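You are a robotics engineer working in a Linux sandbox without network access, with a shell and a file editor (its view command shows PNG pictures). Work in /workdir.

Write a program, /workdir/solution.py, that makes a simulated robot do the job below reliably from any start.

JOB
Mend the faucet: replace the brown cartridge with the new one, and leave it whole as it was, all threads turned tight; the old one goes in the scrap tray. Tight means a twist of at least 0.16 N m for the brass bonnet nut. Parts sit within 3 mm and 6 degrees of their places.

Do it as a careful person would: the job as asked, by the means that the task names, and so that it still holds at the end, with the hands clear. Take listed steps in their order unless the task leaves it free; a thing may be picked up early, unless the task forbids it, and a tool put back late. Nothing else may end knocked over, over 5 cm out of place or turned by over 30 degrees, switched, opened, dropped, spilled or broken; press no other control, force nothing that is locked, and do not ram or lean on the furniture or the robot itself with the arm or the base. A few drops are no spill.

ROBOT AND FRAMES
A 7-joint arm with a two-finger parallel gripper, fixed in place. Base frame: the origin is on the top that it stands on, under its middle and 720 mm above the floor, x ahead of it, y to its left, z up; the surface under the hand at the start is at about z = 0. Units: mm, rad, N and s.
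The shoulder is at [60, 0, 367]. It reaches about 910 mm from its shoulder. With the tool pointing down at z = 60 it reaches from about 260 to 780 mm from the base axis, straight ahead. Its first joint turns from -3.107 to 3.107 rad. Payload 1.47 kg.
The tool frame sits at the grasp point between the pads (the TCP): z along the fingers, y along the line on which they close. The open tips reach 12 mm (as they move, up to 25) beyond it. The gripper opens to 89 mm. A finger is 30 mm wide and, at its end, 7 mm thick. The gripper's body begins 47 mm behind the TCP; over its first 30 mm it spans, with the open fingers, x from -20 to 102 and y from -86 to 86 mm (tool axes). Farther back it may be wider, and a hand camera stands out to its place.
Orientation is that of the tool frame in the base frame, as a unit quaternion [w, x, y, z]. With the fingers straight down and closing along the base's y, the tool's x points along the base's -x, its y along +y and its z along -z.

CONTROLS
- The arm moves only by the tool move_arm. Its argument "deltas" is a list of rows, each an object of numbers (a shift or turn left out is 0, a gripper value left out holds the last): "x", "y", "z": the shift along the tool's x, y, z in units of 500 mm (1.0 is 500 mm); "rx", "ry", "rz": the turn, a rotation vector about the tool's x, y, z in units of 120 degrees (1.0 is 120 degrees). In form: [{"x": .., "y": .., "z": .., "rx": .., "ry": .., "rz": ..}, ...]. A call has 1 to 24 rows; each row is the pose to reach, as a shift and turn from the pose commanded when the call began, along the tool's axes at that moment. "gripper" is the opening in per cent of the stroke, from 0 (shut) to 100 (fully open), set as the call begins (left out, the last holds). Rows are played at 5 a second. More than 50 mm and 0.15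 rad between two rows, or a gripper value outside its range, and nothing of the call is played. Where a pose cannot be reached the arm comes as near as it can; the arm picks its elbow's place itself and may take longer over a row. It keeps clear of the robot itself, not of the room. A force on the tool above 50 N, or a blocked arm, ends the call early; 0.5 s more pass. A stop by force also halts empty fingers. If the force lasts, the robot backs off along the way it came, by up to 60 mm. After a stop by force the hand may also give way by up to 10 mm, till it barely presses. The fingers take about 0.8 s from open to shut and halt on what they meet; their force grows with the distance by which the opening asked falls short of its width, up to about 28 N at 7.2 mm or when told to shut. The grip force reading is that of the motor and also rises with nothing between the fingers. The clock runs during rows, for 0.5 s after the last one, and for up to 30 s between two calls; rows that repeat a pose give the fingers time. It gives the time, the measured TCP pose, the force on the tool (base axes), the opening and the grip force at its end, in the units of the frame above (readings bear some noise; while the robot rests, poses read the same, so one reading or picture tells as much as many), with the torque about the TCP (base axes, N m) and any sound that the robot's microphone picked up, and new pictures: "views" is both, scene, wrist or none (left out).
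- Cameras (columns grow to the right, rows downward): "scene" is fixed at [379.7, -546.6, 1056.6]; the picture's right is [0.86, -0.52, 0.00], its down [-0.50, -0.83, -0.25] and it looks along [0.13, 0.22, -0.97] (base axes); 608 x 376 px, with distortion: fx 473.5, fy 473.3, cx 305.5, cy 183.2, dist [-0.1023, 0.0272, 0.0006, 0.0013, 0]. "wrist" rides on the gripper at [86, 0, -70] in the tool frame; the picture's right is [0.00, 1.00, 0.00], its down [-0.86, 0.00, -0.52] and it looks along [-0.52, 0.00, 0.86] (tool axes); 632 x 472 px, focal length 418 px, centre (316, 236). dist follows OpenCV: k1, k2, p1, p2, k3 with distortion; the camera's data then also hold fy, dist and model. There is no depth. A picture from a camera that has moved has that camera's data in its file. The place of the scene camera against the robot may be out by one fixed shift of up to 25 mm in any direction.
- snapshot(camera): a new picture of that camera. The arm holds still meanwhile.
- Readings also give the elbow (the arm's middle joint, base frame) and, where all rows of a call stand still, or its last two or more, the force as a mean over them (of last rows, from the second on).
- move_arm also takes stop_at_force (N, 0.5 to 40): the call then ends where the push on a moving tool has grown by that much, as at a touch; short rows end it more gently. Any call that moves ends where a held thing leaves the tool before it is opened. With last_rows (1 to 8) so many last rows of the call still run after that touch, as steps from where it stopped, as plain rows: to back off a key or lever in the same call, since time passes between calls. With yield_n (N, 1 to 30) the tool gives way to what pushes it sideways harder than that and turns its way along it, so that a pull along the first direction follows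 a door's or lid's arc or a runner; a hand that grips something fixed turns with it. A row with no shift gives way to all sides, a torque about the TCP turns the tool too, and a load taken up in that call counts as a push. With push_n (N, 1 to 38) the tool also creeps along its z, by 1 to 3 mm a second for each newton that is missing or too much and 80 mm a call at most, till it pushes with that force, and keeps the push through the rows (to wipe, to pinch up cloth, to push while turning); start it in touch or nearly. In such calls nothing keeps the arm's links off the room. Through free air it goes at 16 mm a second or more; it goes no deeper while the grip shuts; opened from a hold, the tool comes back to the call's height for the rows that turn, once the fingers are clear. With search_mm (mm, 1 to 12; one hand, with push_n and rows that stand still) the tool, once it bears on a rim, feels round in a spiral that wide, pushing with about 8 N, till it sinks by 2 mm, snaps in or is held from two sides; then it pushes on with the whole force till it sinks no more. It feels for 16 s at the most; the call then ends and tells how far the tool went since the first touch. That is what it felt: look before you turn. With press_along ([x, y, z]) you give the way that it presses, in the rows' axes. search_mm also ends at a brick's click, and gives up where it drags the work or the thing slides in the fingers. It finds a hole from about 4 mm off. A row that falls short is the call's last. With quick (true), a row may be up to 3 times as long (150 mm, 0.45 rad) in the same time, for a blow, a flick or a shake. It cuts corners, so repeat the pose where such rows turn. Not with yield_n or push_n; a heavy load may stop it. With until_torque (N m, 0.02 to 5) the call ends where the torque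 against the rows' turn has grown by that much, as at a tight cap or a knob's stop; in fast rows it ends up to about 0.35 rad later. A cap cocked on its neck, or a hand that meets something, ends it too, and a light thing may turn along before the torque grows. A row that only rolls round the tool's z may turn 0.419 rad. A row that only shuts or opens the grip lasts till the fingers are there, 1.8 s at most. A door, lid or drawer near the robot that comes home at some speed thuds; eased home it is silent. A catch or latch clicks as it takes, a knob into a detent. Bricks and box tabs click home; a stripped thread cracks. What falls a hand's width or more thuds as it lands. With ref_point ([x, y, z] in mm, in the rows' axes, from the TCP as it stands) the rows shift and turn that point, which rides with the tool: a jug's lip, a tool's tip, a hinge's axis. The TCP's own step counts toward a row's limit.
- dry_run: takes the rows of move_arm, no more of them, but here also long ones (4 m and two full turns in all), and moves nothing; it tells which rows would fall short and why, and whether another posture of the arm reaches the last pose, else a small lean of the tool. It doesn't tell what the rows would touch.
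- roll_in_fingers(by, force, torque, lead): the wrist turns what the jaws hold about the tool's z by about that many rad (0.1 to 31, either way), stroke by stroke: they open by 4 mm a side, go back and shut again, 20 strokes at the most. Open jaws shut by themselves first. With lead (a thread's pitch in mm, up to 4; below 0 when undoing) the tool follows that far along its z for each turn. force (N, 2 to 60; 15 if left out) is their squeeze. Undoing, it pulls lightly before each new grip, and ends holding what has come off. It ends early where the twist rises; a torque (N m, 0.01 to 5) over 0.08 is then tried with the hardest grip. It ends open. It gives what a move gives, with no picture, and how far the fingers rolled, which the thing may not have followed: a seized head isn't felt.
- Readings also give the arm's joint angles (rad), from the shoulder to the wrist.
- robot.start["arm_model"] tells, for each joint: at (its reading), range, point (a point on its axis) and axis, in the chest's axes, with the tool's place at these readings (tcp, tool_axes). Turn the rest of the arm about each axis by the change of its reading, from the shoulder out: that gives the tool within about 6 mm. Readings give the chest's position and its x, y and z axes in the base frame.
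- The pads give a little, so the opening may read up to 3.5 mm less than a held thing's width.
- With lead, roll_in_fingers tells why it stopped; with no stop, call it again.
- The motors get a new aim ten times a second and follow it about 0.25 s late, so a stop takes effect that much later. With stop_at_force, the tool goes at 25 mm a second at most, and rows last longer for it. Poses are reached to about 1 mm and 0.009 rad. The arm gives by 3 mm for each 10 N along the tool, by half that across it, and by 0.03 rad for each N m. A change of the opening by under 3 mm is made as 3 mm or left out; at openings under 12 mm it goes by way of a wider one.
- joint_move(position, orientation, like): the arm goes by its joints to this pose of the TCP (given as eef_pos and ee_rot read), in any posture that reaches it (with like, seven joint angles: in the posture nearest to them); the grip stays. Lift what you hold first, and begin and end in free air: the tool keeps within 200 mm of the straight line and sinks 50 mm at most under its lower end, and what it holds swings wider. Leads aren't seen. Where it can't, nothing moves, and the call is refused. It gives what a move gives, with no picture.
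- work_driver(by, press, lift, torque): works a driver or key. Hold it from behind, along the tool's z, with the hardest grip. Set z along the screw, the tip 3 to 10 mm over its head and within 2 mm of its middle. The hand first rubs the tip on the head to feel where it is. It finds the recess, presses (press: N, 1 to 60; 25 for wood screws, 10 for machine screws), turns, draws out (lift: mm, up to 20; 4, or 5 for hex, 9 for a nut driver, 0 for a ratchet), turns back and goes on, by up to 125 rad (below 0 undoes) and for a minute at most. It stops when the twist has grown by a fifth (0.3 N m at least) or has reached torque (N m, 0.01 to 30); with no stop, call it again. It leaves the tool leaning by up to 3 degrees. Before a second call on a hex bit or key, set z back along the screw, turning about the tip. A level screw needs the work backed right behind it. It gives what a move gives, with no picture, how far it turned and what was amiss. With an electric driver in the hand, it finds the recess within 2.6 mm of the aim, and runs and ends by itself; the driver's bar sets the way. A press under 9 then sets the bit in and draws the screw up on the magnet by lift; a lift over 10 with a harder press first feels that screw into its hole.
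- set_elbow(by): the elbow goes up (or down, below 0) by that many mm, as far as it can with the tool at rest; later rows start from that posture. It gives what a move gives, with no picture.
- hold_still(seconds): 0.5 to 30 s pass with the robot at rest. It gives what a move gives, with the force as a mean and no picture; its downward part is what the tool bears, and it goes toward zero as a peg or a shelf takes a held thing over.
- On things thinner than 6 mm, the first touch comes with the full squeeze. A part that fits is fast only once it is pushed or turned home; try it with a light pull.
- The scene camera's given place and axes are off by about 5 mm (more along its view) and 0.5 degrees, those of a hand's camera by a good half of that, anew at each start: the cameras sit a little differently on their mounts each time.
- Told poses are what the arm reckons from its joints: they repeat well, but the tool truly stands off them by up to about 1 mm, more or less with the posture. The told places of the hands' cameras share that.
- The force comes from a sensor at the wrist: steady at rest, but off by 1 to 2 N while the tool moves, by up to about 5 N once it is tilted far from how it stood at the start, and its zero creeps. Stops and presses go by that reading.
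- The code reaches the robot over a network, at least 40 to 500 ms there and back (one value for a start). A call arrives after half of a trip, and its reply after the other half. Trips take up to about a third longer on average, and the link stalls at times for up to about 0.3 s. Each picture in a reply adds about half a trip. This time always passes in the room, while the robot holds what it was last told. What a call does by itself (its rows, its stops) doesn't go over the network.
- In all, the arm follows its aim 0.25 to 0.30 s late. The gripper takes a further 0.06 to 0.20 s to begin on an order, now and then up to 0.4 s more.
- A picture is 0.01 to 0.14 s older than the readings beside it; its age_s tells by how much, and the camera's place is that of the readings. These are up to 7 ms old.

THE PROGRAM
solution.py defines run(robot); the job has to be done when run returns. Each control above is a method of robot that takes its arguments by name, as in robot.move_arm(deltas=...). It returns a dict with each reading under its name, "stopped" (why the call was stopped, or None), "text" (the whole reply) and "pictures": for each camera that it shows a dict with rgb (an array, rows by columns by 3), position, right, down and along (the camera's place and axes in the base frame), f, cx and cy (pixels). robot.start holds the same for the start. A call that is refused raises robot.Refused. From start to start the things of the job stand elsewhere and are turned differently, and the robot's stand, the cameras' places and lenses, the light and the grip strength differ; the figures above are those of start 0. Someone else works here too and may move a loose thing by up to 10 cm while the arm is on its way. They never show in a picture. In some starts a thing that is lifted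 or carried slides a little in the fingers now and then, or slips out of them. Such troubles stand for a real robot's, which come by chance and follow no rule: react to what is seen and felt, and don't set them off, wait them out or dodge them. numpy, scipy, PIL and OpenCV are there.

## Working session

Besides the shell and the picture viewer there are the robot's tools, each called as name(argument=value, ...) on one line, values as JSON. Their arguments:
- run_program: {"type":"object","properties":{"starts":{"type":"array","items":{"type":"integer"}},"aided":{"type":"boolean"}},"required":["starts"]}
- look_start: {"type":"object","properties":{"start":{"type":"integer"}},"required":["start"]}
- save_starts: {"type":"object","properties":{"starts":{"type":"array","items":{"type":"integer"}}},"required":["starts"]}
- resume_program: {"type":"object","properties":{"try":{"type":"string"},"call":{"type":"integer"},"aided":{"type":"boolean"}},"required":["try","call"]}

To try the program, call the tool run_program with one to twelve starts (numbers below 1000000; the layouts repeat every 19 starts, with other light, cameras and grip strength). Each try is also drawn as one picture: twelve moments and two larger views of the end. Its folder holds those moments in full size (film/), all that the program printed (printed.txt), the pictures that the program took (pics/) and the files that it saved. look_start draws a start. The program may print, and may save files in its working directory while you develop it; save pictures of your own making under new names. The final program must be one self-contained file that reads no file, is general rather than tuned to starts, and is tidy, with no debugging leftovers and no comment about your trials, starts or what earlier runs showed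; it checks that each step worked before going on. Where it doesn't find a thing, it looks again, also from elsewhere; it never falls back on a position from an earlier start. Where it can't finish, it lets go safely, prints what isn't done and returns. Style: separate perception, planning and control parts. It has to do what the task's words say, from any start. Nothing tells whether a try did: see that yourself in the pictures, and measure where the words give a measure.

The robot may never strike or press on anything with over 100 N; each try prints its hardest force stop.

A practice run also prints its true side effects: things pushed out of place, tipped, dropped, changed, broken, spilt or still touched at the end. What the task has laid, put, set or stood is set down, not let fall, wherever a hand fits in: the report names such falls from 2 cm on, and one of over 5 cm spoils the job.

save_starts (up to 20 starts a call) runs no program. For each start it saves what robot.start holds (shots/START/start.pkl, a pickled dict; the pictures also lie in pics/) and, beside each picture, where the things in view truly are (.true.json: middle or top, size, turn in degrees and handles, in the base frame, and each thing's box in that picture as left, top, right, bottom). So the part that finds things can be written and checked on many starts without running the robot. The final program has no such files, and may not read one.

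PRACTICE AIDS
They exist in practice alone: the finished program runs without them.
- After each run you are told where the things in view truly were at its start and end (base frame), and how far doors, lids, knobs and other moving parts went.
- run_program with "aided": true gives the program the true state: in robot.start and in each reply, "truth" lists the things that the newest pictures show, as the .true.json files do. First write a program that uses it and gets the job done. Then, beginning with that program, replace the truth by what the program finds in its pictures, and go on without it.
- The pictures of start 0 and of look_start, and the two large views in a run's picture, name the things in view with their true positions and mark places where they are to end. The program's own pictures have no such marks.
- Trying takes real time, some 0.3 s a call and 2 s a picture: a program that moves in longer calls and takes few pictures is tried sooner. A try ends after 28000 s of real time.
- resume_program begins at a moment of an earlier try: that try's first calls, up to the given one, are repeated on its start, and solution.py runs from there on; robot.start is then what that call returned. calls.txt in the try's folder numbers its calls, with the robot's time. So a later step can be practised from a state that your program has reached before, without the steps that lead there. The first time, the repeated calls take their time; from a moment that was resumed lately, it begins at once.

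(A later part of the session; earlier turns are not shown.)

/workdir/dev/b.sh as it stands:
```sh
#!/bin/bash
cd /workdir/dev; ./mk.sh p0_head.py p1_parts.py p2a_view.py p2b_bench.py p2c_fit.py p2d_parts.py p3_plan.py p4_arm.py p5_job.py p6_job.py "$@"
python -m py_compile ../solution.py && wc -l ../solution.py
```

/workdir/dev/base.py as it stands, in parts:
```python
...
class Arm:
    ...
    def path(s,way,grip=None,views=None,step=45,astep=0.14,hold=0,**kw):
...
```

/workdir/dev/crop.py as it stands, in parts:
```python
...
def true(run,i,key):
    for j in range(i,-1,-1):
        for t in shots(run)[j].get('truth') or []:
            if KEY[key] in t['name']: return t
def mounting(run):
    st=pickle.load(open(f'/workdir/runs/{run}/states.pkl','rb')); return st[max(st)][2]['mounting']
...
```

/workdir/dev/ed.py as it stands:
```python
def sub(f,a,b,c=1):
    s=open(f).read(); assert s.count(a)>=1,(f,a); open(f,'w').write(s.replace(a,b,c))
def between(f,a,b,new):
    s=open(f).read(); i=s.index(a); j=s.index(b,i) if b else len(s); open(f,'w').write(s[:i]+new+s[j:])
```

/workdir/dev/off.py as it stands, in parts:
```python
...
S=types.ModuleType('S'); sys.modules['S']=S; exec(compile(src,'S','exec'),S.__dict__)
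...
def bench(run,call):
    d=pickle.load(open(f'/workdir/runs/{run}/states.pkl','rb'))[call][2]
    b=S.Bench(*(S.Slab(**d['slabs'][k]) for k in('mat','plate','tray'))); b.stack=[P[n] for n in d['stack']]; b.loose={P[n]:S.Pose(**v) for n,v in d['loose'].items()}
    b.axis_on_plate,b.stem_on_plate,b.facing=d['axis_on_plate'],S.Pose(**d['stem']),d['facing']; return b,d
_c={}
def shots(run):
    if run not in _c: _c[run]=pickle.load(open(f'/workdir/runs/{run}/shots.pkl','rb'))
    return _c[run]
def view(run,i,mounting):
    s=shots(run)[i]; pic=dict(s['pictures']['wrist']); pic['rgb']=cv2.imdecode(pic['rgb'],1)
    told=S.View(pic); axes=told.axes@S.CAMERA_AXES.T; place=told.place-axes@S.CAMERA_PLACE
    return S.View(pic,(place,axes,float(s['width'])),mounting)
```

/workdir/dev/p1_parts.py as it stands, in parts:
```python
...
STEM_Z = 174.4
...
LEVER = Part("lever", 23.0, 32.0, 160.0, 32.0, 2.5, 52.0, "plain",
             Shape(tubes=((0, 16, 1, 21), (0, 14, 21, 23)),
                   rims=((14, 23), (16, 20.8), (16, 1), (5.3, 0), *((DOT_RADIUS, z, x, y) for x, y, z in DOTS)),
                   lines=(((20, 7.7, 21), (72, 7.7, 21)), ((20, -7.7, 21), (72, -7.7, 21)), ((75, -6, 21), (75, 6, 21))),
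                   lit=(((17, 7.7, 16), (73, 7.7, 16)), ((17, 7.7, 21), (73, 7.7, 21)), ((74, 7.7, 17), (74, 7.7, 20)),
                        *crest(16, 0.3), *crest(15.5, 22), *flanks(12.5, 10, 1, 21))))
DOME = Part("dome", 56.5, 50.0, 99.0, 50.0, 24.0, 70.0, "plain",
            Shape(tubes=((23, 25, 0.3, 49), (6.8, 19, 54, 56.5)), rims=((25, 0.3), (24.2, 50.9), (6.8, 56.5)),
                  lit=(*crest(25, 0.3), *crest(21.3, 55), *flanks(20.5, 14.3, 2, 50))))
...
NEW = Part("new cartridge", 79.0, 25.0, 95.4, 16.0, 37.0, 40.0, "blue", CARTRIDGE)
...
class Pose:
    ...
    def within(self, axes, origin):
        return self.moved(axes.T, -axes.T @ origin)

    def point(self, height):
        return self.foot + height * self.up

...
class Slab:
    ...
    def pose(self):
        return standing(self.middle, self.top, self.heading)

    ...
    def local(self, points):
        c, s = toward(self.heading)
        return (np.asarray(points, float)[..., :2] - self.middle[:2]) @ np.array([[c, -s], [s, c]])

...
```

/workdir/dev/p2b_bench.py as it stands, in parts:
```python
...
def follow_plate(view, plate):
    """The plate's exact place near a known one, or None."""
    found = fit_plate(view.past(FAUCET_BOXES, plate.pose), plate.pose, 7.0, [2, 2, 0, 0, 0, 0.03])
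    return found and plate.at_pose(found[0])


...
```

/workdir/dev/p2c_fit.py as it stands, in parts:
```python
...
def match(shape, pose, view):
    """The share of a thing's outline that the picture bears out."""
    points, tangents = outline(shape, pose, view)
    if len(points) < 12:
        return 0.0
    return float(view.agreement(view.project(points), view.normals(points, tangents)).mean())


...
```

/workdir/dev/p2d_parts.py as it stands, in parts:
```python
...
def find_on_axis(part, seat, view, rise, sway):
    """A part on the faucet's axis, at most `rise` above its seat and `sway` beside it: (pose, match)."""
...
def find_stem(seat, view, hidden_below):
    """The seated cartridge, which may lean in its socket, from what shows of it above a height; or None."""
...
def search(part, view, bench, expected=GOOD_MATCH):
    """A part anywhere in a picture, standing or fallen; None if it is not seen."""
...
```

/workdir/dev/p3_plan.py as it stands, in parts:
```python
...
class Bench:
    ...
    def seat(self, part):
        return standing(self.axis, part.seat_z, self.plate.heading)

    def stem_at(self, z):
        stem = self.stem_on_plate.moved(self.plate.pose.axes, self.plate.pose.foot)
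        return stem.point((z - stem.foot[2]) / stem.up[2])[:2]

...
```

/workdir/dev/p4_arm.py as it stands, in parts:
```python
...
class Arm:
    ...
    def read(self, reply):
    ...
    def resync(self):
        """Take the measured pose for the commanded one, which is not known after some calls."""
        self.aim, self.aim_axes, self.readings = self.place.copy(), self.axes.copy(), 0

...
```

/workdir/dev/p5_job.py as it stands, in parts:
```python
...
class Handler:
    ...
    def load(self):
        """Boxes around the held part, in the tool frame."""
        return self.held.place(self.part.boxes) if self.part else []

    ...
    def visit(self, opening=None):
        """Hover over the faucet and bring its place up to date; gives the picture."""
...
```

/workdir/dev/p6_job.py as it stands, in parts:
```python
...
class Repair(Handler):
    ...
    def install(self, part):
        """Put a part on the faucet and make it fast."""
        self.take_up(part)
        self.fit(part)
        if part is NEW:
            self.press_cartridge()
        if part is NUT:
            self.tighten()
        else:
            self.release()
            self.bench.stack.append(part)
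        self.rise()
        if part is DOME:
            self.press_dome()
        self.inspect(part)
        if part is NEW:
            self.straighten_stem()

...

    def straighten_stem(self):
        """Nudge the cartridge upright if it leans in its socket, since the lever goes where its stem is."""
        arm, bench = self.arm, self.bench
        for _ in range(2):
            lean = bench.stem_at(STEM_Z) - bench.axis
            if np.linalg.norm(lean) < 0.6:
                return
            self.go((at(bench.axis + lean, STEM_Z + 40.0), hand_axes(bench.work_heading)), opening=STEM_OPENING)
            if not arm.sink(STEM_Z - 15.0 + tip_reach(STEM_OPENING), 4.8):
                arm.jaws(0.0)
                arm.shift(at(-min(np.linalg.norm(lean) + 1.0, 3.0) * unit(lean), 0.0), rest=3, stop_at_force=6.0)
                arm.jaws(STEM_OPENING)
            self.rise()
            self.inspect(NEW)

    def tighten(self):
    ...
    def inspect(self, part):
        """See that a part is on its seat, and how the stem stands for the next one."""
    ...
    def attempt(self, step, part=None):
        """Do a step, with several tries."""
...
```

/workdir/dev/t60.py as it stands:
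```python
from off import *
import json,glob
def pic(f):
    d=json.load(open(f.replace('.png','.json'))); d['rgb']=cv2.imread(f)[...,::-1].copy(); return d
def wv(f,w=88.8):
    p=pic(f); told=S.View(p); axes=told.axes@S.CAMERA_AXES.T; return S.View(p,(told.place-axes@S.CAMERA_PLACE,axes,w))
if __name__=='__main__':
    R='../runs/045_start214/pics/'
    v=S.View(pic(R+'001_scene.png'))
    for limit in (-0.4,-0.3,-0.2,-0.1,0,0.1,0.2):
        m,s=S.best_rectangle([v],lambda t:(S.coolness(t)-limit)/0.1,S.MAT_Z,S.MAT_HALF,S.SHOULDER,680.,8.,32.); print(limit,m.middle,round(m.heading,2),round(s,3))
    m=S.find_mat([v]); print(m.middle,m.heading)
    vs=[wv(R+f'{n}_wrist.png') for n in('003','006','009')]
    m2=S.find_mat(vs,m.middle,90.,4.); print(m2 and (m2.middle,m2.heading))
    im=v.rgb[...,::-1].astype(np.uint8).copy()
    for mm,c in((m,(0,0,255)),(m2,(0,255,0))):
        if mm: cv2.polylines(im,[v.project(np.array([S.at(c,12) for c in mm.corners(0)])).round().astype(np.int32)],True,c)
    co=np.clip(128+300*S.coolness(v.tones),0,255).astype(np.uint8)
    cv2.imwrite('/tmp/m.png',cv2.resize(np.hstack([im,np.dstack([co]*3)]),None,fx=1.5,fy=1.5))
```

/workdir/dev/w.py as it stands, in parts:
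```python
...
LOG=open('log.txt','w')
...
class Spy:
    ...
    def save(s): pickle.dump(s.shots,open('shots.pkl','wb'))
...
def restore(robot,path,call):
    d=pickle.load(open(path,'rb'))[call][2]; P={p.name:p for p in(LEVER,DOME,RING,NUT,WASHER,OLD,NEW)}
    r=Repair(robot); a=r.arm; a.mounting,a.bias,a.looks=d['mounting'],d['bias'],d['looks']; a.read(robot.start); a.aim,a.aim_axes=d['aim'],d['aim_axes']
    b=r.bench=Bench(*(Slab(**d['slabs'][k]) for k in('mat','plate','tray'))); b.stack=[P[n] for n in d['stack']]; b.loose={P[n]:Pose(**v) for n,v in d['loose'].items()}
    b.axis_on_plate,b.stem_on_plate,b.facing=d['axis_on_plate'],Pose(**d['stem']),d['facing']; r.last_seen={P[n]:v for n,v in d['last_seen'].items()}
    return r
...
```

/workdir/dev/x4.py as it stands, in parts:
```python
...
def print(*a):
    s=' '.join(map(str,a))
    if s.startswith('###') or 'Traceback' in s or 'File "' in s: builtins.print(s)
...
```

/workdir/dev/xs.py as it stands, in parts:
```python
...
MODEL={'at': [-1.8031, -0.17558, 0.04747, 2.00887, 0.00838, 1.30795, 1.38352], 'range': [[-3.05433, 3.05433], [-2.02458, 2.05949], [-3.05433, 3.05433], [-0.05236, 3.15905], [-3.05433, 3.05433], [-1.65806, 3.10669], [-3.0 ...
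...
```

```bash
cd /workdir/dev; cat > t70.py <<'E'
from crop import *
import glob,os
runs=[d.split('/')[-1] for d in sorted(glob.glob('../runs/0[3-5]*')) if os.path.exists(d+'/states.pkl') and os.path.exists(d+'/shots.pkl')]
out=[]
for run in runs:
    st=pickle.load(open(f'/workdir/runs/{run}/states.pkl','rb'))
    if max(st)<200 or min(st)>30: continue
    sh=shots(run); row=[]
    I=[i for i,s in enumerate(sh) if s['tag'].startswith('dome/') and s['tag'].endswith('take_off.visit')][:1]+[i for i,s in enumerate(sh) if s['tag'].startswith('dome/') and s['tag'].endswith('inspect.visit')][-1:]
    if len(I)<2: continue
    try:
        for i in I:
            b,d=bench(run,max(c for c in st if c<=sh[i]['call'])); b.axis_on_plate=st[max(st)][2]['axis_on_plate']; v=view(run,i,mounting(run)); b.plate=S.follow_plate(v,b.plate)
            s=S.find_stem(b.seat(S.NEW),v,155.5); b.stem_on_plate=s.within(b.plate.pose.axes,b.plate.pose.foot)
            row+=list(b.plate.local(b.stem_at(S.STEM_Z))-b.axis_on_plate)
        out.append(row); print(run,np.round(row,1),b.facing and 'back')
    except Exception as e: print(run,'--')
    from off import _c; _c.clear()
out=np.array(out); print(out.mean(0),out.std(0))
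E
python t70.py | tail -32; grep -A12 "straighten_stem.go" ../runs/054_start322/log.txt | grep -v truth | sed -E 's/ q7.*//' | cut -c1-170 | head -24
```

```text
030_start1 [-0.6 -0.2  0.8  0.3] 0.0
030_start16 [-0.4 -0.3  0.9  0.6] 0.0
030_start17 [-0.5 -0.6  1.3 -0.1] 0.0
030_start18 [-0.3 -0.1  1.3 -0.2] 0.0
032_start10 [-0.2 -0.7  0.8  0.5] 0.0
032_start13 [-0.3 -0.5  0.7  0.2] 0.0
032_start4 [0.1 0.3 0.8 0.7] 0.0
032_start7 [0.1 1.6 1.  0.5] 0.0
034_start13 [-0.5 -0.4  0.5  0.7] 0.0
034_start9 [-1.1  1.5  1.2 -0.8] 0.0
038_start10 [ 0.1 -0.6  0.8  0.6] 0.0
038_start13 [-0.1 -0.5  0.8  0.6] 0.0
038_start4 [ 0.3 -0.3  1.1  0.4] 0.0
038_start6 [-0.7 -0.1  1.   0.6] 0.0
038_start7 [-0.2 -0.1  0.7  0.6] 0.0
040_start2 [-0.7 -0.5  1.   0.4] 0.0
040_start4 [-0.1 -0.1  0.7  0.6] 0.0
040_start6 [-0.3 -0.4  1.1  0.3] 0.0
044_start101 [-0.6 -0.6  0.4  0.3] 0.0
044_start103 [-0.3 -0.3  0.4  0.1] 0.0
044_start104 [-0.9 -0.1  0.3  0.3] 0.0
044_start15 [-0.6 -0.3 -0.   0.3] 0.0
054_start311 [-0.4 -0.5  0.8  0.5] 0.0
054_start313 [-0.6  0.2  1.   0. ] 0.0
054_start322 [-0.4  0.3  1.   0. ] 0.0
[-0.37 -0.14  0.82  0.33] [0.33 0.57 0.32 0.33]
188 new cartridge/install.straighten_stem.go move3 {'gripper': 27.03} t377.6 p[312.8, 206.1, 214.0] F[0.1, 0.1, 0.3] w23.5
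189 new cartridge/install.straighten_stem move7 {'stop_at_force': 3.0} t379.6 p[312.7, 206.2, 184.3] F[0.1, 0.0, 0.1] w23.5
190 new cartridge/install.straighten_stem move1 {'gripper': 0.0} t380.8 p[312.3, 206.2, 185.0] F[-0.6, -0.4, 0.3] w8.8
191 new cartridge/install.straighten_stem move4 {'stop_at_force': 6.0} t382.1 p[312.0, 205.6, 185.0] F[2.5, 2.4, 0.4] w8.8
192 new cartridge/install.straighten_stem move3 {'gripper': 27.03} t383.7 p[310.6, 204.3, 185.0] F[0.3, 0.1, 0.1] w23.5
193 new cartridge/install.straighten_stem.rise move3  t384.9 p[311.2, 204.2, 215.2] F[0.6, 0.3, -0.1] w23.5
194 new cartridge/install.straighten_stem.inspect.visit.cross.go move3 {'gripper': 67.57} t386.1 p[311.0, 204.2, 236.5] F[0.4, 0.1, 0.3] w59.6
195 new cartridge/install.straighten_stem.inspect.visit snapshot shot 48
     > follow_plate(Slab([309.87 203.93] h45.83)) = Slab([310.17 204.24] h45.85) [0.1s]
     > find_on_axis(new cartridge, Pose([310.47 204.34  95.4 ] h45.9 up[ 0.   0.  57.3]), 0.00, 4.00) = (Pose([310.74 205.12  95.4 ] h45.9 up[ 0.   0.  57.3]), 0.71) [0.1
     > find_stem(Pose([310.47 204.34  95.4 ] h45.9 up[ 0.   0.  57.3]), 113.00) = Pose([310.34 204.16  95.4 ] h45.8 up[ 0.68  1.41 57.28]) [0.0s]
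196 new cartridge/install.straighten_stem.go move3 {'gripper': 27.03} t387.5 p[312.0, 205.8, 214.4] F[0.3, 0.1, 0.2] w23.5
197 new cartridge/install.straighten_stem move7 {'stop_at_force': 3.0} t389.5 p[312.2, 205.4, 183.8] F[0.2, 0.4, 0.1] w23.5
198 new cartridge/install.straighten_stem move1 {'gripper': 0.0} t390.7 p[312.3, 205.5, 184.6] F[-0.1, -0.4, 0.0] w8.8
199 new cartridge/install.straighten_stem move4 {'stop_at_force': 6.0} t392.1 p[311.9, 205.1, 184.7] F[2.2, 1.9, 0.1] w8.8
200 new cartridge/install.straighten_stem move3 {'gripper': 27.03} t393.7 p[310.8, 203.2, 184.6] F[0.0, 0.2, -0.1] w23.5
201 new cartridge/install.straighten_stem.rise move3  t394.9 p[310.5, 203.1, 214.8] F[0.2, 0.1, 0.1] w23.5
202 new cartridge/install.straighten_stem.inspect.visit.cross.go move4 {'gripper': 67.57} t396.3 p[310.9, 204.2, 236.0] F[0.2, 0.1, 0.1] w59.6
203 new cartridge/install.straighten_stem.inspect.visit snapshot shot 49
     > follow_plate(Slab([310.17 204.24] h45.85)) = Slab([309.9  203.89] h45.85) [0.1s]
     > find_on_axis(new cartridge, Pose([310.2  203.98  95.4 ] h45.8 up[ 0.   0.  57.3]), 0.00, 4.00) = (Pose([311.14 205.25  95.4 ] h45.8 up[ 0.   0.  57.3]), 0.69) [0.1
     > find_stem(Pose([310.2  203.98  95.4 ] h45.8 up[ 0.   0.  57.3]), 113.00) = Pose([309.95 203.75  95.4 ] h45.8 up[ 0.67  1.13 57.28]) [0.0s]
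     > choose_grip = Grip([423.61 403.84  37.64] [0.84 0.  ] True) [0.1s]
```

```bash
cd /workdir/dev; cat > t71.py <<'E'
import glob,re,collections,numpy as np,ast
for f in sorted(glob.glob('../runs/0[2-5]*/log.txt')):
    L=open(f).read().split('\n'); tag=''; first=last=None; body0=body1=None; new=None
    for l in L:
        if re.match(r'\d',l): tag=l
        if l.strip().startswith('truth'):
            m=re.search(r'lever (\[[^]]*\]) y(\S+) t(\d+)',l); b=re.search(r'body (\[[^]]*\]) y(\S+)',l); n=re.search(r'new (\[[^]]*\]) y(\S+) t(\d+)',l)
            if m and b:
                v=(np.array(ast.literal_eval(m[1]))-ast.literal_eval(b[1]),float(m[2])-float(b[2]),int(m[3]))
                if first is None: first=v
                if 'lever/install.inspect' in tag: last=v; new=n and n[3]
    if first and last and abs(first[0][2]-107)<2: print(f[8:-8],'d%.1f'%np.linalg.norm(last[0]-first[0]),'t',first[2],last[2],'cart',new,end=' | ')
E
python t71.py; echo; sed -n '/lever\/install.fit/,/lever\/install.inspect/p' ../runs/054_start313/log.txt | grep -v truth | sed -E 's/ q7 \S+//; s/ E[0-9]+ J.*//' | cut -c1-230 | head -20
```

```text
021_start13 d1.4 t 5 4 cart 1 | 021_start14 d2.8 t 5 6 cart 1 | 021_start15 d1.4 t 5 4 cart 0 | 027_start17 d1.4 t 5 5 cart 1 | 030_start1 d2.2 t 5 4 cart 1 | 030_start16 d1.4 t 5 3 cart 0 | 030_start17 d1.7 t 5 4 cart 1 | 030_start18 d2.4 t 5 4 cart 0 | 032_start10 d1.0 t 5 3 cart 0 | 032_start13 d2.4 t 5 4 cart 0 | 032_start4 d1.0 t 5 3 cart 0 | 032_start7 d1.4 t 5 5 cart 0 | 034_start13 d1.7 t 5 3 cart 0 | 034_start9 d1.7 t 5 4 cart 1 | 038_start10 d1.4 t 5 5 cart 0 | 038_start13 d1.4 t 5 4 cart 1 | 038_start4 d1.4 t 5 5 cart 1 | 038_start6 d2.0 t 5 4 cart 1 | 038_start7 d1.0 t 5 5 cart 0 | 040_start2 d1.4 t 5 4 cart None | 040_start4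 d1.4 t 5 3 cart 0 | 040_start6 d1.4 t 5 3 cart None | 044_start101 d1.4 t 5 4 cart 0 | 044_start103 d1.4 t 5 4 cart 0 | 044_start104 d2.4 t 5 3 cart 1 | 044_start15 d1.4 t 5 4 cart 0 | 054_start311 d2.0 t 5 5 cart 1 | 054_start313 d2.2 t 5 5 cart 1 | 054_start322 d2.4 t 5 4 cart 1 | 
285 lever/install.fit.visit.cross.go move11  t711.9 p[395.8, -327.0, 235.8] F[0.6, 0.1, -0.4] w31.9 Z[0.0, -0.3] M[0.01, 0.09, -0.01]
286 lever/install.fit.visit snapshot shot 68
     > follow_plate(Slab([ 397.32 -327.06] h-49.46)) = Slab([ 397.38 -327.23] h-49.43) [0.0s]
     > follow_in_hand(lever, Pose([ 396.26 -326.16  209.12] h-48.5 up[ 0.31 -0.1  57.3 ])) = (Pose([ 396.26 -326.16  209.12] h-48.5 up[ 0.31 -0.1  57.3 ]), 0.55) [0.1s]
287 lever/install.fit.go move4  t714.1 p[397.8, -328.2, 207.7] F[0.4, 0.2, -0.7] w31.9 Z[-0.1, 0.2] M[-0.02, 0.06, -0.01]
288 lever/install.fit.thread move14 {'stop_at_force': 3.0} t716.4 p[398.0, -328.0, 197.8] F[0.3, 0.2, -0.5] w31.9 Z[-0.0, 0.3] M[-0.01, 0.04, -0.01]
     > next_peck = [ 0.25 -0.25] [0.0s]
289 lever/install.fit.thread move3  t717.9 p[397.9, -329.0, 200.1] F[0.2, 0.2, -0.3] w31.9 Z[-0.0, 0.3] M[-0.01, 0.04, -0.01]
290 lever/install.fit.thread move10 {'stop_at_force': 3.0} t719.4 p[398.3, -328.5, 198.1] F[0.4, 0.1, -0.5] w31.9 Z[-0.0, 0.3] M[0.0, 0.07, -0.02]
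     > next_peck = [-0.75 -0.25] [0.0s]
291 lever/install.fit.thread move3  t720.8 p[397.5, -329.2, 201.1] F[0.0, 0.1, -0.5] w31.9 Z[-0.0, 0.3] M[0.0, 0.0, -0.01]
292 lever/install.fit.thread move10 {'stop_at_force': 3.0} t723.6 p[397.9, -328.6, 186.8] F[-0.1, 0.2, 0.5] w31.9 Z[-0.0, 0.3] M[0.01, 0.0, -0.01]
293 lever/install.release move3 {'gripper': 58.56} t725.5 p[397.8, -328.6, 186.8] F[0.0, 0.2, 0.3] w52.4 Z[-0.0, 0.3] M[-0.01, 0.0, -0.01]
294 lever/install.rise move3  t726.9 p[397.9, -328.7, 211.8] F[0.5, 0.0, 0.1] w52.4 Z[-0.0, 0.3] M[0.0, 0.07, -0.01]
295 lever/install.inspect.visit.cross.go move4 {'gripper': 67.57} t728.6 p[397.2, -327.4, 235.7] F[0.5, 0.3, 0.3] w60.5 Z[0.0, 0.1] M[-0.03, 0.07, -0.02]
```

```bash
cd /workdir/dev; cat mkres.py; cat x8.py; python - <<'E'
import pickle
from off import *
for r in ('311','313','322'):
    st=pickle.load(open(f'/workdir/runs/054_start{r}/states.pkl','rb')); print(r,[c for c in st if st[c][:2]==('install','lever')])
E
```

```text
"""mkres.py run statecall body.py -> xs.py : body gets robot, with st0.pkl (key 0) and arm_model in place"""
import pickle,sys,numpy as np
def conv(x):
    if isinstance(x,np.ndarray): return f'np.array({x.tolist()})'
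    if isinstance(x,dict): return '{'+','.join(f'{k!r}:{conv(v)}' for k,v in x.items())+'}'
    if isinstance(x,np.floating): return repr(float(x))
    return repr(x)
st=pickle.load(open(f'/workdir/runs/{sys.argv[1]}/states.pkl','rb')); c=max(k for k in st if k<=int(sys.argv[2])); print(c,st[c][:2])
M=pickle.load(open('/workdir/shots/1/start.pkl','rb'))['arm_model']
open('xs.py','w').write(f"\npickle.dump({{0:(0,0,{conv(st[c][2])})}},open('st0.pkl','wb'))\nMODEL={M!r}\n"+open(sys.argv[3]).read())
def run(robot):
    robot.start.setdefault('arm_model',MODEL); spy=Spy(robot); r=restore(spy,'st0.pkl',0); r.arm.resync()
    try:
        r.last_seen[WASHER]=r.bench.loose[WASHER].foot; r.forget(WASHER); r.arm.jaws(44.0); r.rise()
        r.attempt(r.install,WASHER); print('done',spy.n)
    except Exception: print(traceback.format_exc()[-900:])
    finally: spy.save(); LOG.flush()
311 [254]
313 [278]
322 [279]
```

```bash
cd /workdir/dev; cat > e_next.py <<'E'
from ed import *
sub('p6_job.py','''        if part is NEW:
            self.straighten_stem()
''','''        if part in (NEW, DOME):
            self.straighten_stem(part)
''')
sub('p6_job.py','def straighten_stem(self):','def straighten_stem(self, uppermost):')
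sub('p6_job.py','            self.inspect(NEW)\n','            self.inspect(uppermost)\n')
E
python e_next.py; cat > x10.py <<'E'
def run(robot):
    robot.start.setdefault('arm_model',MODEL); spy=Spy(robot); r=restore(spy,'st0.pkl',0); r.arm.resync(); b=r.bench
    lean=lambda: print('stem',(b.plate.local(b.stem_at(STEM_Z))-b.axis_on_plate).round(2))
    try:
        lean(); r.straighten_stem(DOME); lean(); r.attempt(r.install,LEVER)
        v=r.visit(); p,sc=find_on_axis(LEVER,b.seat(LEVER),v,0,4); print('hub',p.within(b.plate.pose.axes,b.plate.pose.foot).point(11.5)[:2],'done',spy.n)
    except Exception: print(traceback.format_exc()[-900:])
    finally: spy.save(); LOG.flush()
E
python mkres.py 054_start313 278 x10.py && ./b.sh w.py xs.py
cat > t72.py <<'E'
from crop import *
for run in sys.argv[1:]:
    st=pickle.load(open(f'/workdir/runs/{run}/states.pkl','rb')); sh=shots(run); out=[]
    I=[i for i,s in enumerate(sh) if s['tag'].startswith('lever/') and s['tag'].endswith('take_off.visit')][:1]+[i for i,s in enumerate(sh) if s['tag'].startswith('lever/') and s['tag'].endswith('inspect.visit')][-1:]
    for i,c in zip(I,(min(c for c in st if st[c][0]=='lay_aside'),max(st))):
        b,d=bench(run,c); v=view(run,i,mounting(run)); b.plate=S.follow_plate(v,b.plate)
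        p,sc=S.find_on_axis(S.LEVER,b.seat(S.LEVER),v,0,4); out.append(p.within(b.plate.pose.axes,b.plate.pose.foot).point(11.5)[:2])
    print(run,'hub at start, end',*out)
E
python t72.py 054_start311 054_start313 054_start322
```

```text
278 ('install', 'lever')
2230 ../solution.py
054_start311 hub at start, end [ 0.13 -0.06] [1.2  0.93]
054_start313 hub at start, end [-0.04  0.34] [ 1.38 -0.26]
054_start322 hub at start, end [ 0.27 -0.15] [ 1.39 -0.16]
```

resume_program(try="054_start313", call=278, aided=true)

```text
start 313: the program ran to its end; ended at 736 s after 24 calls; force stops 0; side effects: none; picture: runs/055_start313/film.png
truly, at the start (base frame, mm): faucet body middle [415.0, -348.0, 62.0], turned 41.0 degrees; new cartridge middle [747.0, -340.0, 52.0], turned 135.0 degrees; chrome faucet lever middle [416.0, -349.0, 169.0], turned 40.0 degrees; chrome dome cover middle [397.0, -327.0, 127.0], turned 41.0 degrees; scrap tray top [640.0, -333.0, 16.0], turned 0.0 degrees; faucet parts board middle [470.0, -293.0, 6.0], turned 0.0 degrees; leaflet middle [458.0, -28.0, 133.0], turned 1.0 degrees
truly, at the end (base frame, mm): faucet body middle [415.0, -348.0, 62.0], turned 41.0 degrees; chrome faucet lever middle [417.0, -351.0, 170.0], turned 41.0 degrees; chrome dome cover middle [397.0, -327.0, 127.0], turned 47.0 degrees; brown cartridge middle [640.0, -336.0, 56.0], turned 37.0 degrees; scrap tray top [640.0, -333.0, 16.0], turned 0.0 degrees; faucet parts board middle [470.0, -293.0, 6.0], turned 0.0 degrees; scrap tray middle [640.0, -333.0, 25.0], turned 0.0 degrees; leaflet middle [458.0, -28.0, 133.0], turned 1.0 degrees
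stem [0.99 0.03]
stem [-0.   -0.35]
hub [ 1.03 -0.62] done 24
```

```bash
cd /workdir/dev; cp old6/p*.py .; ./b.sh; md5sum ../solution.py old6/solution.py ../runs/053_start316/solution.py; python -c "print([n%19 for n in (7011,7013,7014,7015,7017,7021,7022,8057,8061,8074,8065,8067)])"
```

```text
2137 ../solution.py
b3228b2025cc146ac63a276ef6fce306  ../solution.py
b3228b2025cc146ac63a276ef6fce306  old6/solution.py
b3228b2025cc146ac63a276ef6fce306  ../runs/053_start316/solution.py
[0, 2, 3, 4, 6, 10, 11, 1, 5, 18, 9, 11]
```

run_program(starts=[7011,7013,7014,7015,7017,7021,7022,8057,8061,8074,8065,8067])

```text
start 7011: the program ran to its end; ended at 752 s after 336 calls; force stops 0; side effects: none; picture: runs/056_start7011/film.png
truly, at the start (base frame, mm): faucet body middle [355.0, -315.0, 62.0], turned 0.0 degrees; new cartridge middle [752.0, -188.0, 52.0], turned 130.0 degrees; chrome faucet lever middle [355.0, -318.0, 169.0], turned 0.0 degrees; chrome dome cover middle [355.0, -288.0, 127.0], turned 0.0 degrees; scrap tray top [598.0, -380.0, 16.0], turned -83.0 degrees; leaflet middle [457.0, -31.0, 133.0], turned 2.0 degrees; faucet parts board middle [442.0, -305.0, 6.0], turned -1.0 degrees
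truly, at the end (base frame, mm): faucet body middle [355.0, -316.0, 62.0], turned 0.0 degrees; chrome faucet lever middle [355.0, -318.0, 170.0], turned 0.0 degrees; chrome dome cover middle [355.0, -288.0, 127.0], turned -151.0 degrees; brown cartridge middle [604.0, -379.0, 56.0], turned 56.0 degrees; scrap tray top [598.0, -380.0, 16.0], turned -83.0 degrees; scrap tray middle [598.0, -380.0, 25.0], turned -83.0 degrees; faucet parts board middle [442.0, -305.0, 6.0], turned -1.0 degrees; leaflet middle [457.0, -31.0, 133.0], turned 2.0 degrees
dome: stopped in row 7: the held thing left the tool; the commanded pose is now the measured one
lever: the jaws shut to 0 mm, not on it
The faucet is mended.

start 7013: the program ran to its end; ended at 675 s after 289 calls; force stops 0; side effects: none; picture: runs/056_start7013/film.png
truly, at the start (base frame, mm): faucet body middle [209.0, -315.0, 62.0], turned -17.0 degrees; new cartridge middle [779.0, -208.0, 52.0], turned -80.0 degrees; chrome faucet lever middle [208.0, -317.0, 169.0], turned -17.0 degrees; chrome dome cover middle [217.0, -288.0, 127.0], turned -17.0 degrees; scrap tray top [432.0, -206.0, 16.0], turned 2.0 degrees; leaflet middle [435.0, -28.0, 133.0], turned 0.0 degrees; white guest towel middle [384.0, 330.0, 176.0], its own corners [[275.0, 318.0, 60.0], [493.0, 320.0, 59.0], [494.0, 343.0, 88.0], [276.0, 340.0, 88.0]], 11% lying open; scrap tray middle [432.0, -206.0, 25.0], turned 2.0 degrees
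truly, at the end (base frame, mm): faucet body middle [209.0, -315.0, 62.0], turned -17.0 degrees; chrome faucet lever middle [208.0, -318.0, 170.0], turned -18.0 degrees; chrome dome cover middle [217.0, -289.0, 127.0], turned -17.0 degrees; brown cartridge middle [438.0, -207.0, 56.0], turned 61.0 degrees; scrap tray top [432.0, -206.0, 16.0], turned 2.0 degrees; leaflet middle [435.0, -28.0, 133.0], turned 0.0 degrees; scrap tray middle [432.0, -206.0, 25.0], turned 2.0 degrees; faucet parts board middle [448.0, -315.0, 6.0], turned 0.0 degrees
The faucet is mended.

start 7014: the program ran to its end; ended at 742 s after 317 calls; force stops 0; side effects: none; picture: runs/056_start7014/film.png
truly, at the start (base frame, mm): faucet body middle [133.0, -508.0, 62.0], turned -36.0 degrees; new cartridge middle [434.0, -744.0, 52.0], turned 140.0 degrees; chrome faucet lever middle [132.0, -510.0, 169.0], turned -36.0 degrees; chrome dome cover middle [149.0, -486.0, 127.0], turned -36.0 degrees; scrap tray top [368.0, -645.0, 16.0], turned 41.0 degrees; white guest towel middle [505.0, -39.0, 176.0], its own corners [[419.0, 31.0, 60.0], [574.0, -122.0, 59.0], [592.0, -107.0, 88.0], [436.0, 45.0, 88.0]], 11% lying open; leaflet middle [320.0, -345.0, 133.0], turned -45.0 degrees
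truly, at the end (base frame, mm): faucet body middle [133.0, -508.0, 62.0], turned -36.0 degrees; chrome faucet lever middle [131.0, -511.0, 170.0], turned -36.0 degrees; chrome dome cover middle [149.0, -486.0, 127.0], turned -36.0 degrees; brown cartridge middle [359.0, -631.0, 56.0], turned 26.0 degrees; scrap tray top [368.0, -645.0, 16.0], turned 41.0 degrees; scrap tray middle [368.0, -645.0, 25.0], turned 41.0 degrees; leaflet middle [320.0, -345.0, 133.0], turned -45.0 degrees; faucet parts board middle [125.0, -540.0, 6.0], turned -45.0 degrees; small red t-shirt middle [612.0, -757.0, 38.0], its own corners (two of the hem, then the upper outer ends) [[559.0, -815.0, 7.0], [598.0, -767.0, 6.0], [705.0, -791.0, 11.0], [519.0, -759.0, 6.0]], the middle of its top edge [692.0, -706.0, 7.0], 19% lying open
The faucet is mended.

start 7015: the program ran to its end; ended at 802 s after 343 calls; force stops 0; side effects: none; picture: runs/056_start7015/film.png
truly, at the start (base frame, mm): faucet body middle [351.0, -327.0, 62.0], turned -38.0 degrees; new cartridge middle [745.0, -180.0, 52.0], turned -22.0 degrees; chrome faucet lever middle [350.0, -329.0, 169.0], turned -38.0 degrees; chrome dome cover middle [368.0, -306.0, 127.0], turned -38.0 degrees; scrap tray top [738.0, -354.0, 16.0], turned 47.0 degrees; leaflet middle [465.0, -29.0, 133.0], turned 1.0 degrees; white guest towel middle [384.0, 330.0, 176.0], its own corners [[275.0, 318.0, 60.0], [493.0, 320.0, 59.0], [494.0, 343.0, 88.0], [276.0, 340.0, 88.0]], 11% lying open; faucet parts board middle [470.0, -293.0, 6.0], turned 0.0 degrees
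truly, at the end (base frame, mm): faucet body middle [351.0, -327.0, 62.0], turned -38.0 degrees; chrome faucet lever middle [351.0, -330.0, 170.0], turned -37.0 degrees; chrome dome cover middle [369.0, -306.0, 127.0], turned -44.0 degrees; brown cartridge middle [749.0, -354.0, 56.0], turned 60.0 degrees; scrap tray top [738.0, -354.0, 16.0], turned 47.0 degrees; scrap tray middle [738.0, -354.0, 25.0], turned 47.0 degrees; faucet parts board middle [470.0, -293.0, 6.0], turned 0.0 degrees
bonnet nut: stopped in row 4: the held thing left the tool; the commanded pose is now the measured one
The faucet is mended.

start 7017: the program ran to its end; ended at 648 s after 282 calls; force stops 0; side effects: none; picture: runs/056_start7017/film.png
truly, at the start (base frame, mm): faucet body middle [43.0, -405.0, 62.0], turned -42.0 degrees; new cartridge middle [323.0, -740.0, 52.0], turned 90.0 degrees; chrome faucet lever middle [41.0, -406.0, 169.0], turned -42.0 degrees; chrome dome cover middle [61.0, -385.0, 127.0], turned -42.0 degrees; scrap tray top [209.0, -488.0, 16.0], turned 150.0 degrees; leaflet middle [319.0, -345.0, 133.0], turned -45.0 degrees; scrap tray middle [209.0, -488.0, 25.0], turned 150.0 degrees; white guest towel middle [505.0, -39.0, 176.0], its own corners [[419.0, 31.0, 60.0], [574.0, -122.0, 59.0], [592.0, -107.0, 88.0], [436.0, 45.0, 88.0]], 11% lying open
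truly, at the end (base frame, mm): faucet body middle [43.0, -405.0, 62.0], turned -42.0 degrees; chrome faucet lever middle [41.0, -408.0, 170.0], turned -43.0 degrees; chrome dome cover middle [61.0, -385.0, 127.0], turned -42.0 degrees; brown cartridge middle [210.0, -490.0, 56.0], turned 17.0 degrees; scrap tray top [209.0, -488.0, 16.0], turned 150.0 degrees; leaflet middle [319.0, -345.0, 133.0], turned -45.0 degrees; scrap tray middle [209.0, -488.0, 25.0], turned 150.0 degrees; faucet parts board middle [125.0, -540.0, 6.0], turned -45.0 degrees
The faucet is mended.

start 7021: the program ran to its end; ended at 715 s after 292 calls; force stops 0; side effects: none; picture: runs/056_start7021/film.png
truly, at the start (base frame, mm): faucet body middle [57.0, -446.0, 62.0], turned -54.0 degrees; new cartridge middle [408.0, -719.0, 52.0], turned 165.0 degrees; chrome faucet lever middle [56.0, -447.0, 169.0], turned -55.0 degrees; chrome dome cover middle [80.0, -430.0, 127.0], turned -54.0 degrees; scrap tray top [198.0, -599.0, 16.0], turned 89.0 degrees
truly, at the end (base frame, mm): faucet body middle [57.0, -446.0, 62.0], turned -54.0 degrees; chrome faucet lever middle [55.0, -449.0, 169.0], turned -54.0 degrees; chrome dome cover middle [80.0, -430.0, 127.0], turned -46.0 degrees; brown cartridge middle [203.0, -604.0, 56.0], turned 19.0 degrees; scrap tray top [198.0, -599.0, 16.0], turned 89.0 degrees; scrap tray middle [198.0, -599.0, 25.0], turned 89.0 degrees; faucet parts board middle [116.0, -533.0, 6.0], turned -46.0 degrees; leaflet middle [320.0, -345.0, 133.0], turned -45.0 degrees
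The faucet is mended.

start 7022: the program ran to its end; ended at 775 s after 272 calls; force stops 0; side effects: none; picture: runs/056_start7022/film.png
truly, at the start (base frame, mm): faucet body middle [224.0, -354.0, 62.0], turned 23.0 degrees; new cartridge middle [722.0, -202.0, 52.0], turned -153.0 degrees; chrome faucet lever middle [224.0, -356.0, 169.0], turned 23.0 degrees; chrome dome cover middle [213.0, -329.0, 127.0], turned 23.0 degrees; scrap tray top [514.0, -292.0, 16.0], turned -81.0 degrees; faucet parts board middle [420.0, -293.0, 6.0], turned 0.0 degrees
truly, at the end (base frame, mm): faucet body middle [224.0, -354.0, 62.0], turned 23.0 degrees; chrome faucet lever middle [225.0, -357.0, 169.0], turned 24.0 degrees; chrome dome cover middle [213.0, -329.0, 127.0], turned 23.0 degrees; brown cartridge middle [519.0, -290.0, 56.0], turned 58.0 degrees; scrap tray top [514.0, -292.0, 16.0], turned -81.0 degrees; scrap tray middle [514.0, -292.0, 25.0], turned -81.0 degrees; faucet parts board middle [420.0, -293.0, 6.0], turned 0.0 degrees; leaflet middle [431.0, -16.0, 133.0], turned -1.0 degrees
The faucet is mended.

start 8057: the program ran to its end; ended at 646 s after 275 calls; force stops 0; side effects: none; picture: runs/056_start8057/film.png
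truly, at the start (base frame, mm): faucet body middle [218.0, -298.0, 62.0], turned 12.0 degrees; new cartridge middle [742.0, -166.0, 52.0], turned 132.0 degrees; chrome faucet lever middle [218.0, -300.0, 169.0], turned 12.0 degrees; chrome dome cover middle [212.0, -271.0, 127.0], turned 12.0 degrees; scrap tray top [588.0, -371.0, 16.0], turned 151.0 degrees
truly, at the end (base frame, mm): faucet body middle [218.0, -298.0, 62.0], turned 12.0 degrees; chrome faucet lever middle [218.0, -302.0, 170.0], turned 12.0 degrees; chrome dome cover middle [212.0, -272.0, 127.0], turned 12.0 degrees; brown cartridge middle [587.0, -367.0, 56.0], turned 55.0 degrees; scrap tray top [588.0, -371.0, 16.0], turned 151.0 degrees; scrap tray middle [588.0, -371.0, 25.0], turned 151.0 degrees; faucet parts board middle [468.0, -293.0, 6.0], turned 1.0 degrees; leaflet middle [470.0, -18.0, 133.0], turned 0.0 degrees
new cartridge: stopped in row 6: the held thing left the tool; the commanded pose is now the measured one
The faucet is mended.

start 8061: the program ran to its end; ended at 709 s after 301 calls; force stops 0; side effects: none; picture: runs/056_start8061/film.png
truly, at the start (base frame, mm): faucet body middle [18.0, -479.0, 62.0], turned -71.0 degrees; new cartridge middle [299.0, -783.0, 52.0], turned -54.0 degrees; chrome faucet lever middle [16.0, -480.0, 169.0], turned -71.0 degrees; chrome dome cover middle [44.0, -470.0, 127.0], turned -71.0 degrees; scrap tray top [342.0, -673.0, 16.0], turned 14.0 degrees
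truly, at the end (base frame, mm): faucet body middle [18.0, -480.0, 62.0], turned -71.0 degrees; chrome faucet lever middle [17.0, -481.0, 171.0], turned -70.0 degrees; chrome dome cover middle [44.0, -471.0, 127.0], turned -71.0 degrees; brown cartridge middle [335.0, -660.0, 56.0], turned 23.0 degrees; scrap tray top [342.0, -673.0, 16.0], turned 14.0 degrees; scrap tray middle [342.0, -673.0, 25.0], turned 14.0 degrees; leaflet middle [319.0, -345.0, 133.0], turned -45.0 degrees; faucet parts board middle [107.0, -547.0, 6.0], turned -43.0 degrees; small red t-shirt middle [611.0, -757.0, 38.0], its own corners (two of the hem, then the upper outer ends) [[559.0, -815.0, 7.0], [597.0, -767.0, 6.0], [705.0, -791.0, 11.0], [519.0, -759.0, 6.0]], the middle of its top edge [692.0, -707.0, 7.0], 19% lying open
lever: stopped in row 5: the held thing left the tool; the commanded pose is now the measured one
The faucet is mended.

start 8074: the program ran to its end; ended at 637 s after 284 calls; force stops 0; side effects: none; picture: runs/056_start8074/film.png
truly, at the start (base frame, mm): faucet body middle [330.0, 224.0, 62.0], turned 136.0 degrees; new cartridge middle [246.0, 779.0, 52.0], turned -141.0 degrees; chrome faucet lever middle [331.0, 225.0, 169.0], turned 136.0 degrees; chrome dome cover middle [311.0, 204.0, 127.0], turned 136.0 degrees; scrap tray top [315.0, 568.0, 16.0], turned 77.0 degrees; leaflet middle [35.0, 510.0, 133.0], turned 90.0 degrees; white guest towel middle [-330.0, 384.0, 176.0], its own corners [[-318.0, 274.0, 60.0], [-320.0, 493.0, 59.0], [-343.0, 494.0, 88.0], [-340.0, 276.0, 88.0]], 11% lying open
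truly, at the end (base frame, mm): faucet body middle [330.0, 224.0, 62.0], turned 136.0 degrees; chrome faucet lever middle [333.0, 226.0, 170.0], turned 136.0 degrees; chrome dome cover middle [311.0, 204.0, 127.0], turned 135.0 degrees; brown cartridge middle [313.0, 570.0, 56.0], turned 157.0 degrees; scrap tray top [315.0, 568.0, 16.0], turned 77.0 degrees; scrap tray middle [315.0, 568.0, 25.0], turned 77.0 degrees; faucet parts board middle [322.0, 461.0, 6.0], turned 91.0 degrees; leaflet middle [35.0, 510.0, 133.0], turned 90.0 degrees
The faucet is mended.

start 8065: the program ran to its end; ended at 685 s after 305 calls; force stops 0; side effects: none; picture: runs/056_start8065/film.png
truly, at the start (base frame, mm): faucet body middle [415.0, -348.0, 62.0], turned 41.0 degrees; new cartridge middle [747.0, -340.0, 52.0], turned 135.0 degrees; chrome faucet lever middle [416.0, -349.0, 169.0], turned 40.0 degrees; chrome dome cover middle [397.0, -327.0, 127.0], turned 41.0 degrees; scrap tray top [640.0, -333.0, 16.0], turned 0.0 degrees
truly, at the end (base frame, mm): faucet body middle [415.0, -348.0, 62.0], turned 41.0 degrees; chrome faucet lever middle [417.0, -351.0, 169.0], turned 41.0 degrees; chrome dome cover middle [397.0, -327.0, 127.0], turned 41.0 degrees; brown cartridge middle [639.0, -337.0, 56.0], turned 37.0 degrees; scrap tray top [640.0, -333.0, 16.0], turned 0.0 degrees; scrap tray middle [640.0, -333.0, 25.0], turned 0.0 degrees; faucet parts board middle [470.0, -293.0, 6.0], turned 0.0 degrees; leaflet middle [458.0, -28.0, 133.0], turned 1.0 degrees
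The faucet is mended.

start 8067: the simulator could not run this start; take another
```

save_starts(starts=[7022])

```text
shots/7022: start.pkl, pics/000_scene.true.json, pics/000_wrist.true.json
```

```bash
cd /workdir; md5sum solution.py; for n in 7022 5065 5046 5084 11; do python - $n <<'E'
import json,sys,glob
for f in glob.glob(f'shots/{sys.argv[1]}/pics/*.true.json'):
    for t in json.load(open(f))['things']:
        if t['name']=='leaflet': print(sys.argv[1],f[-20:],t['centre'],t['yaw'])
E
done; ls runs/056_start7022/film; cd dev; python t68.py 056
```

```text
b3228b2025cc146ac63a276ef6fce306  solution.py
5065 /000_wrist.true.json [422.0, -18.0, 133.0] 0.0
5065 /000_scene.true.json [422.0, -18.0, 133.0] 0.0
5046 /000_wrist.true.json [423.0, -16.0, 133.0] -1.0
5046 /000_scene.true.json [423.0, -16.0, 133.0] -1.0
5084 /000_wrist.true.json [426.0, -21.0, 133.0] 0.0
5084 /000_scene.true.json [426.0, -21.0, 133.0] 0.0
00_0s.png
01_22s.png
02_46s.png
03_69s.png
04_94s.png
05_114s.png
06_147s.png
07_332s.png
08_420s.png
09_523s.png
10_656s.png
11_775s.png
056_start7011 dots [ 6.1 -0.1] moved [-0.6  0.6] hub moved [0.3 0.6] front [ 0.1 -5.3] [-0.3 -4. ] roll 0.0
056_start7013 dots [ 5.7 -0.2] moved [ 0.5 -0.1] hub moved [ 1.1 -0.1] front [ 0.1 -4.9] [-0.  -3.7] roll -0.1
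056_start7014 dots [ 6.5 -0. ] moved [ 0.2 -0.1] hub moved [ 1.2 -0.1] front [ 0.4 -3.7] [ 0.6 -3. ] roll -0.0
056_start7015 dots [ 6.1 -0.4] moved [-0.3  1. ] hub moved [0.4 0.8] front [-0.  -5.7] [-0.  -4.7] roll 0.3
056_start7017 dots [6.2 0.1] moved [-0.2  0.4] hub moved [0.7 0.6] front [ 0.2 -5.3] [ 0.1 -3.7] roll -0.4
056_start7021 dots [6.1 0.1] moved [1.4 0.6] hub moved [1.3 0.7] front [-0.1 -6.1] [ 0.3 -5.9] roll 0.1
056_start7022 dots [ 6.1 -0.2] moved [0.7 0.5] hub moved [1.2 0.5] front [ 0.1 -4.1] [-0.1 -3.5] roll 0.0
056_start8057 dots [6.7 0.4] moved [ 0.7 -0.1] hub moved [ 1.4 -0.1] front [ 0.1 -4.2] [ 0.1 -2.8] roll 0.5
056_start8061 dots [ 5.9 -0. ] moved [-2.2  0.2] hub moved [-0.8  0.2] front [ 0.2 -4.5] [ 0.4 -1.4] roll -0.1
056_start8065 dots [5.6 0. ] moved [ 1.8 -0.6] hub moved [ 1.5 -0.8] front [ 0.  -5.2] [ 0.5 -6. ] roll -0.8
056_start8074 dots [ 6.5 -0.3] moved [ 1.5 -0.1] hub moved [ 1.6 -0.1] front [-0.3 -4.7] [-0.3 -3.8] roll -0.2
```

View /workdir/runs/056_start7022/film.png

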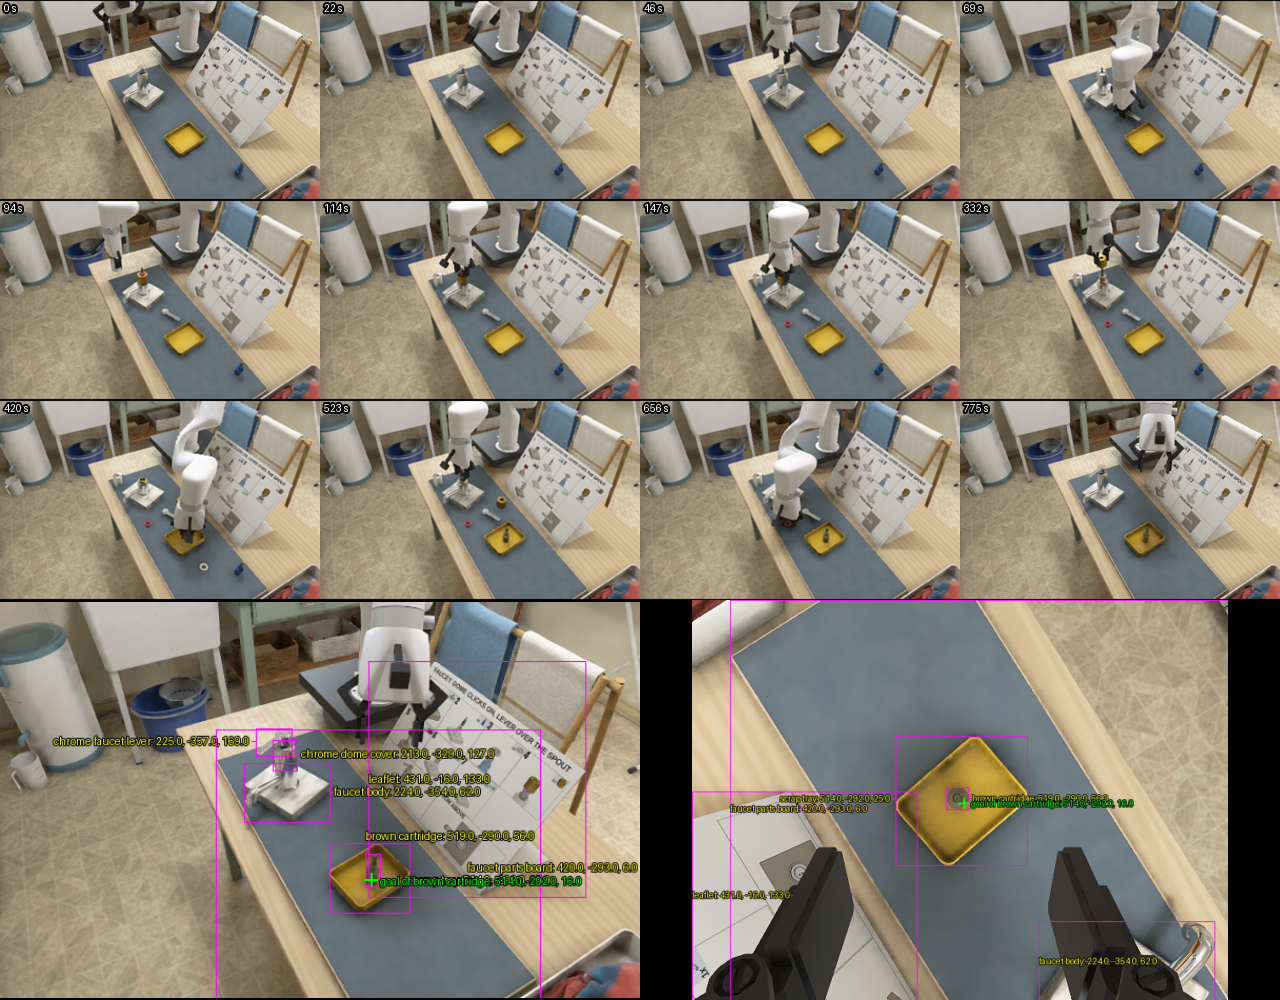

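```bash
cd /workdir; python - <<'E'
import cv2,numpy as np
a,b=(cv2.imread(f'runs/056_start7022/film/{n}.png') for n in('00_0s','11_775s'))
h,w=a.shape[:2]; print(a.shape)
box=(slice(int(.38*h),int(.62*h)),slice(int(.68*w),int(.82*w)))
g=lambda i:cv2.cvtColor(i,cv2.COLOR_BGR2GRAY)[box].astype(np.float32)
print('leaflet shift px',cv2.phaseCorrelate(g(a),g(b)))
ims=[a,b]
for r in('056_start7011','056_start8061'):
    import glob
    ims.append(cv2.resize(cv2.imread(sorted(glob.glob(f'runs/{r}/film/*'))[-1]),(w,h)))
cv2.imwrite('/tmp/m.png',np.vstack([np.hstack(ims[:2]),np.hstack(ims[2:])]))
E
md5sum solution.py dev/old6/solution.py; grep -nE "open\(|pickle|truth|LOG|Spy" solution.py; grep -n "print(" solution.py
```

```text
(400, 640, 3)
leaflet shift px ((0.007166862974436583, -0.0015930242913313464), 0.9912283092737197)
b3228b2025cc146ac63a276ef6fce306  solution.py
b3228b2025cc146ac63a276ef6fce306  dev/old6/solution.py
1159:def footprint(part, pose):
1213:        return blocks + [block for part in self.stack for block in footprint(part, self.seat(part))]
1216:        return [block for part, pose in self.loose.items() if part is not but for block in footprint(part, pose)]
1653:        covered = footprint(LEVER, bench.loose[LEVER])
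2104:                print(f"{part.name if part else step.__name__}: {mishap}")
2134:        print("The faucet is mended.")
2136:        print(f"Stopped ({trouble}). Not done: " + "; ".join(name for name, _, _ in steps) + ".")
```

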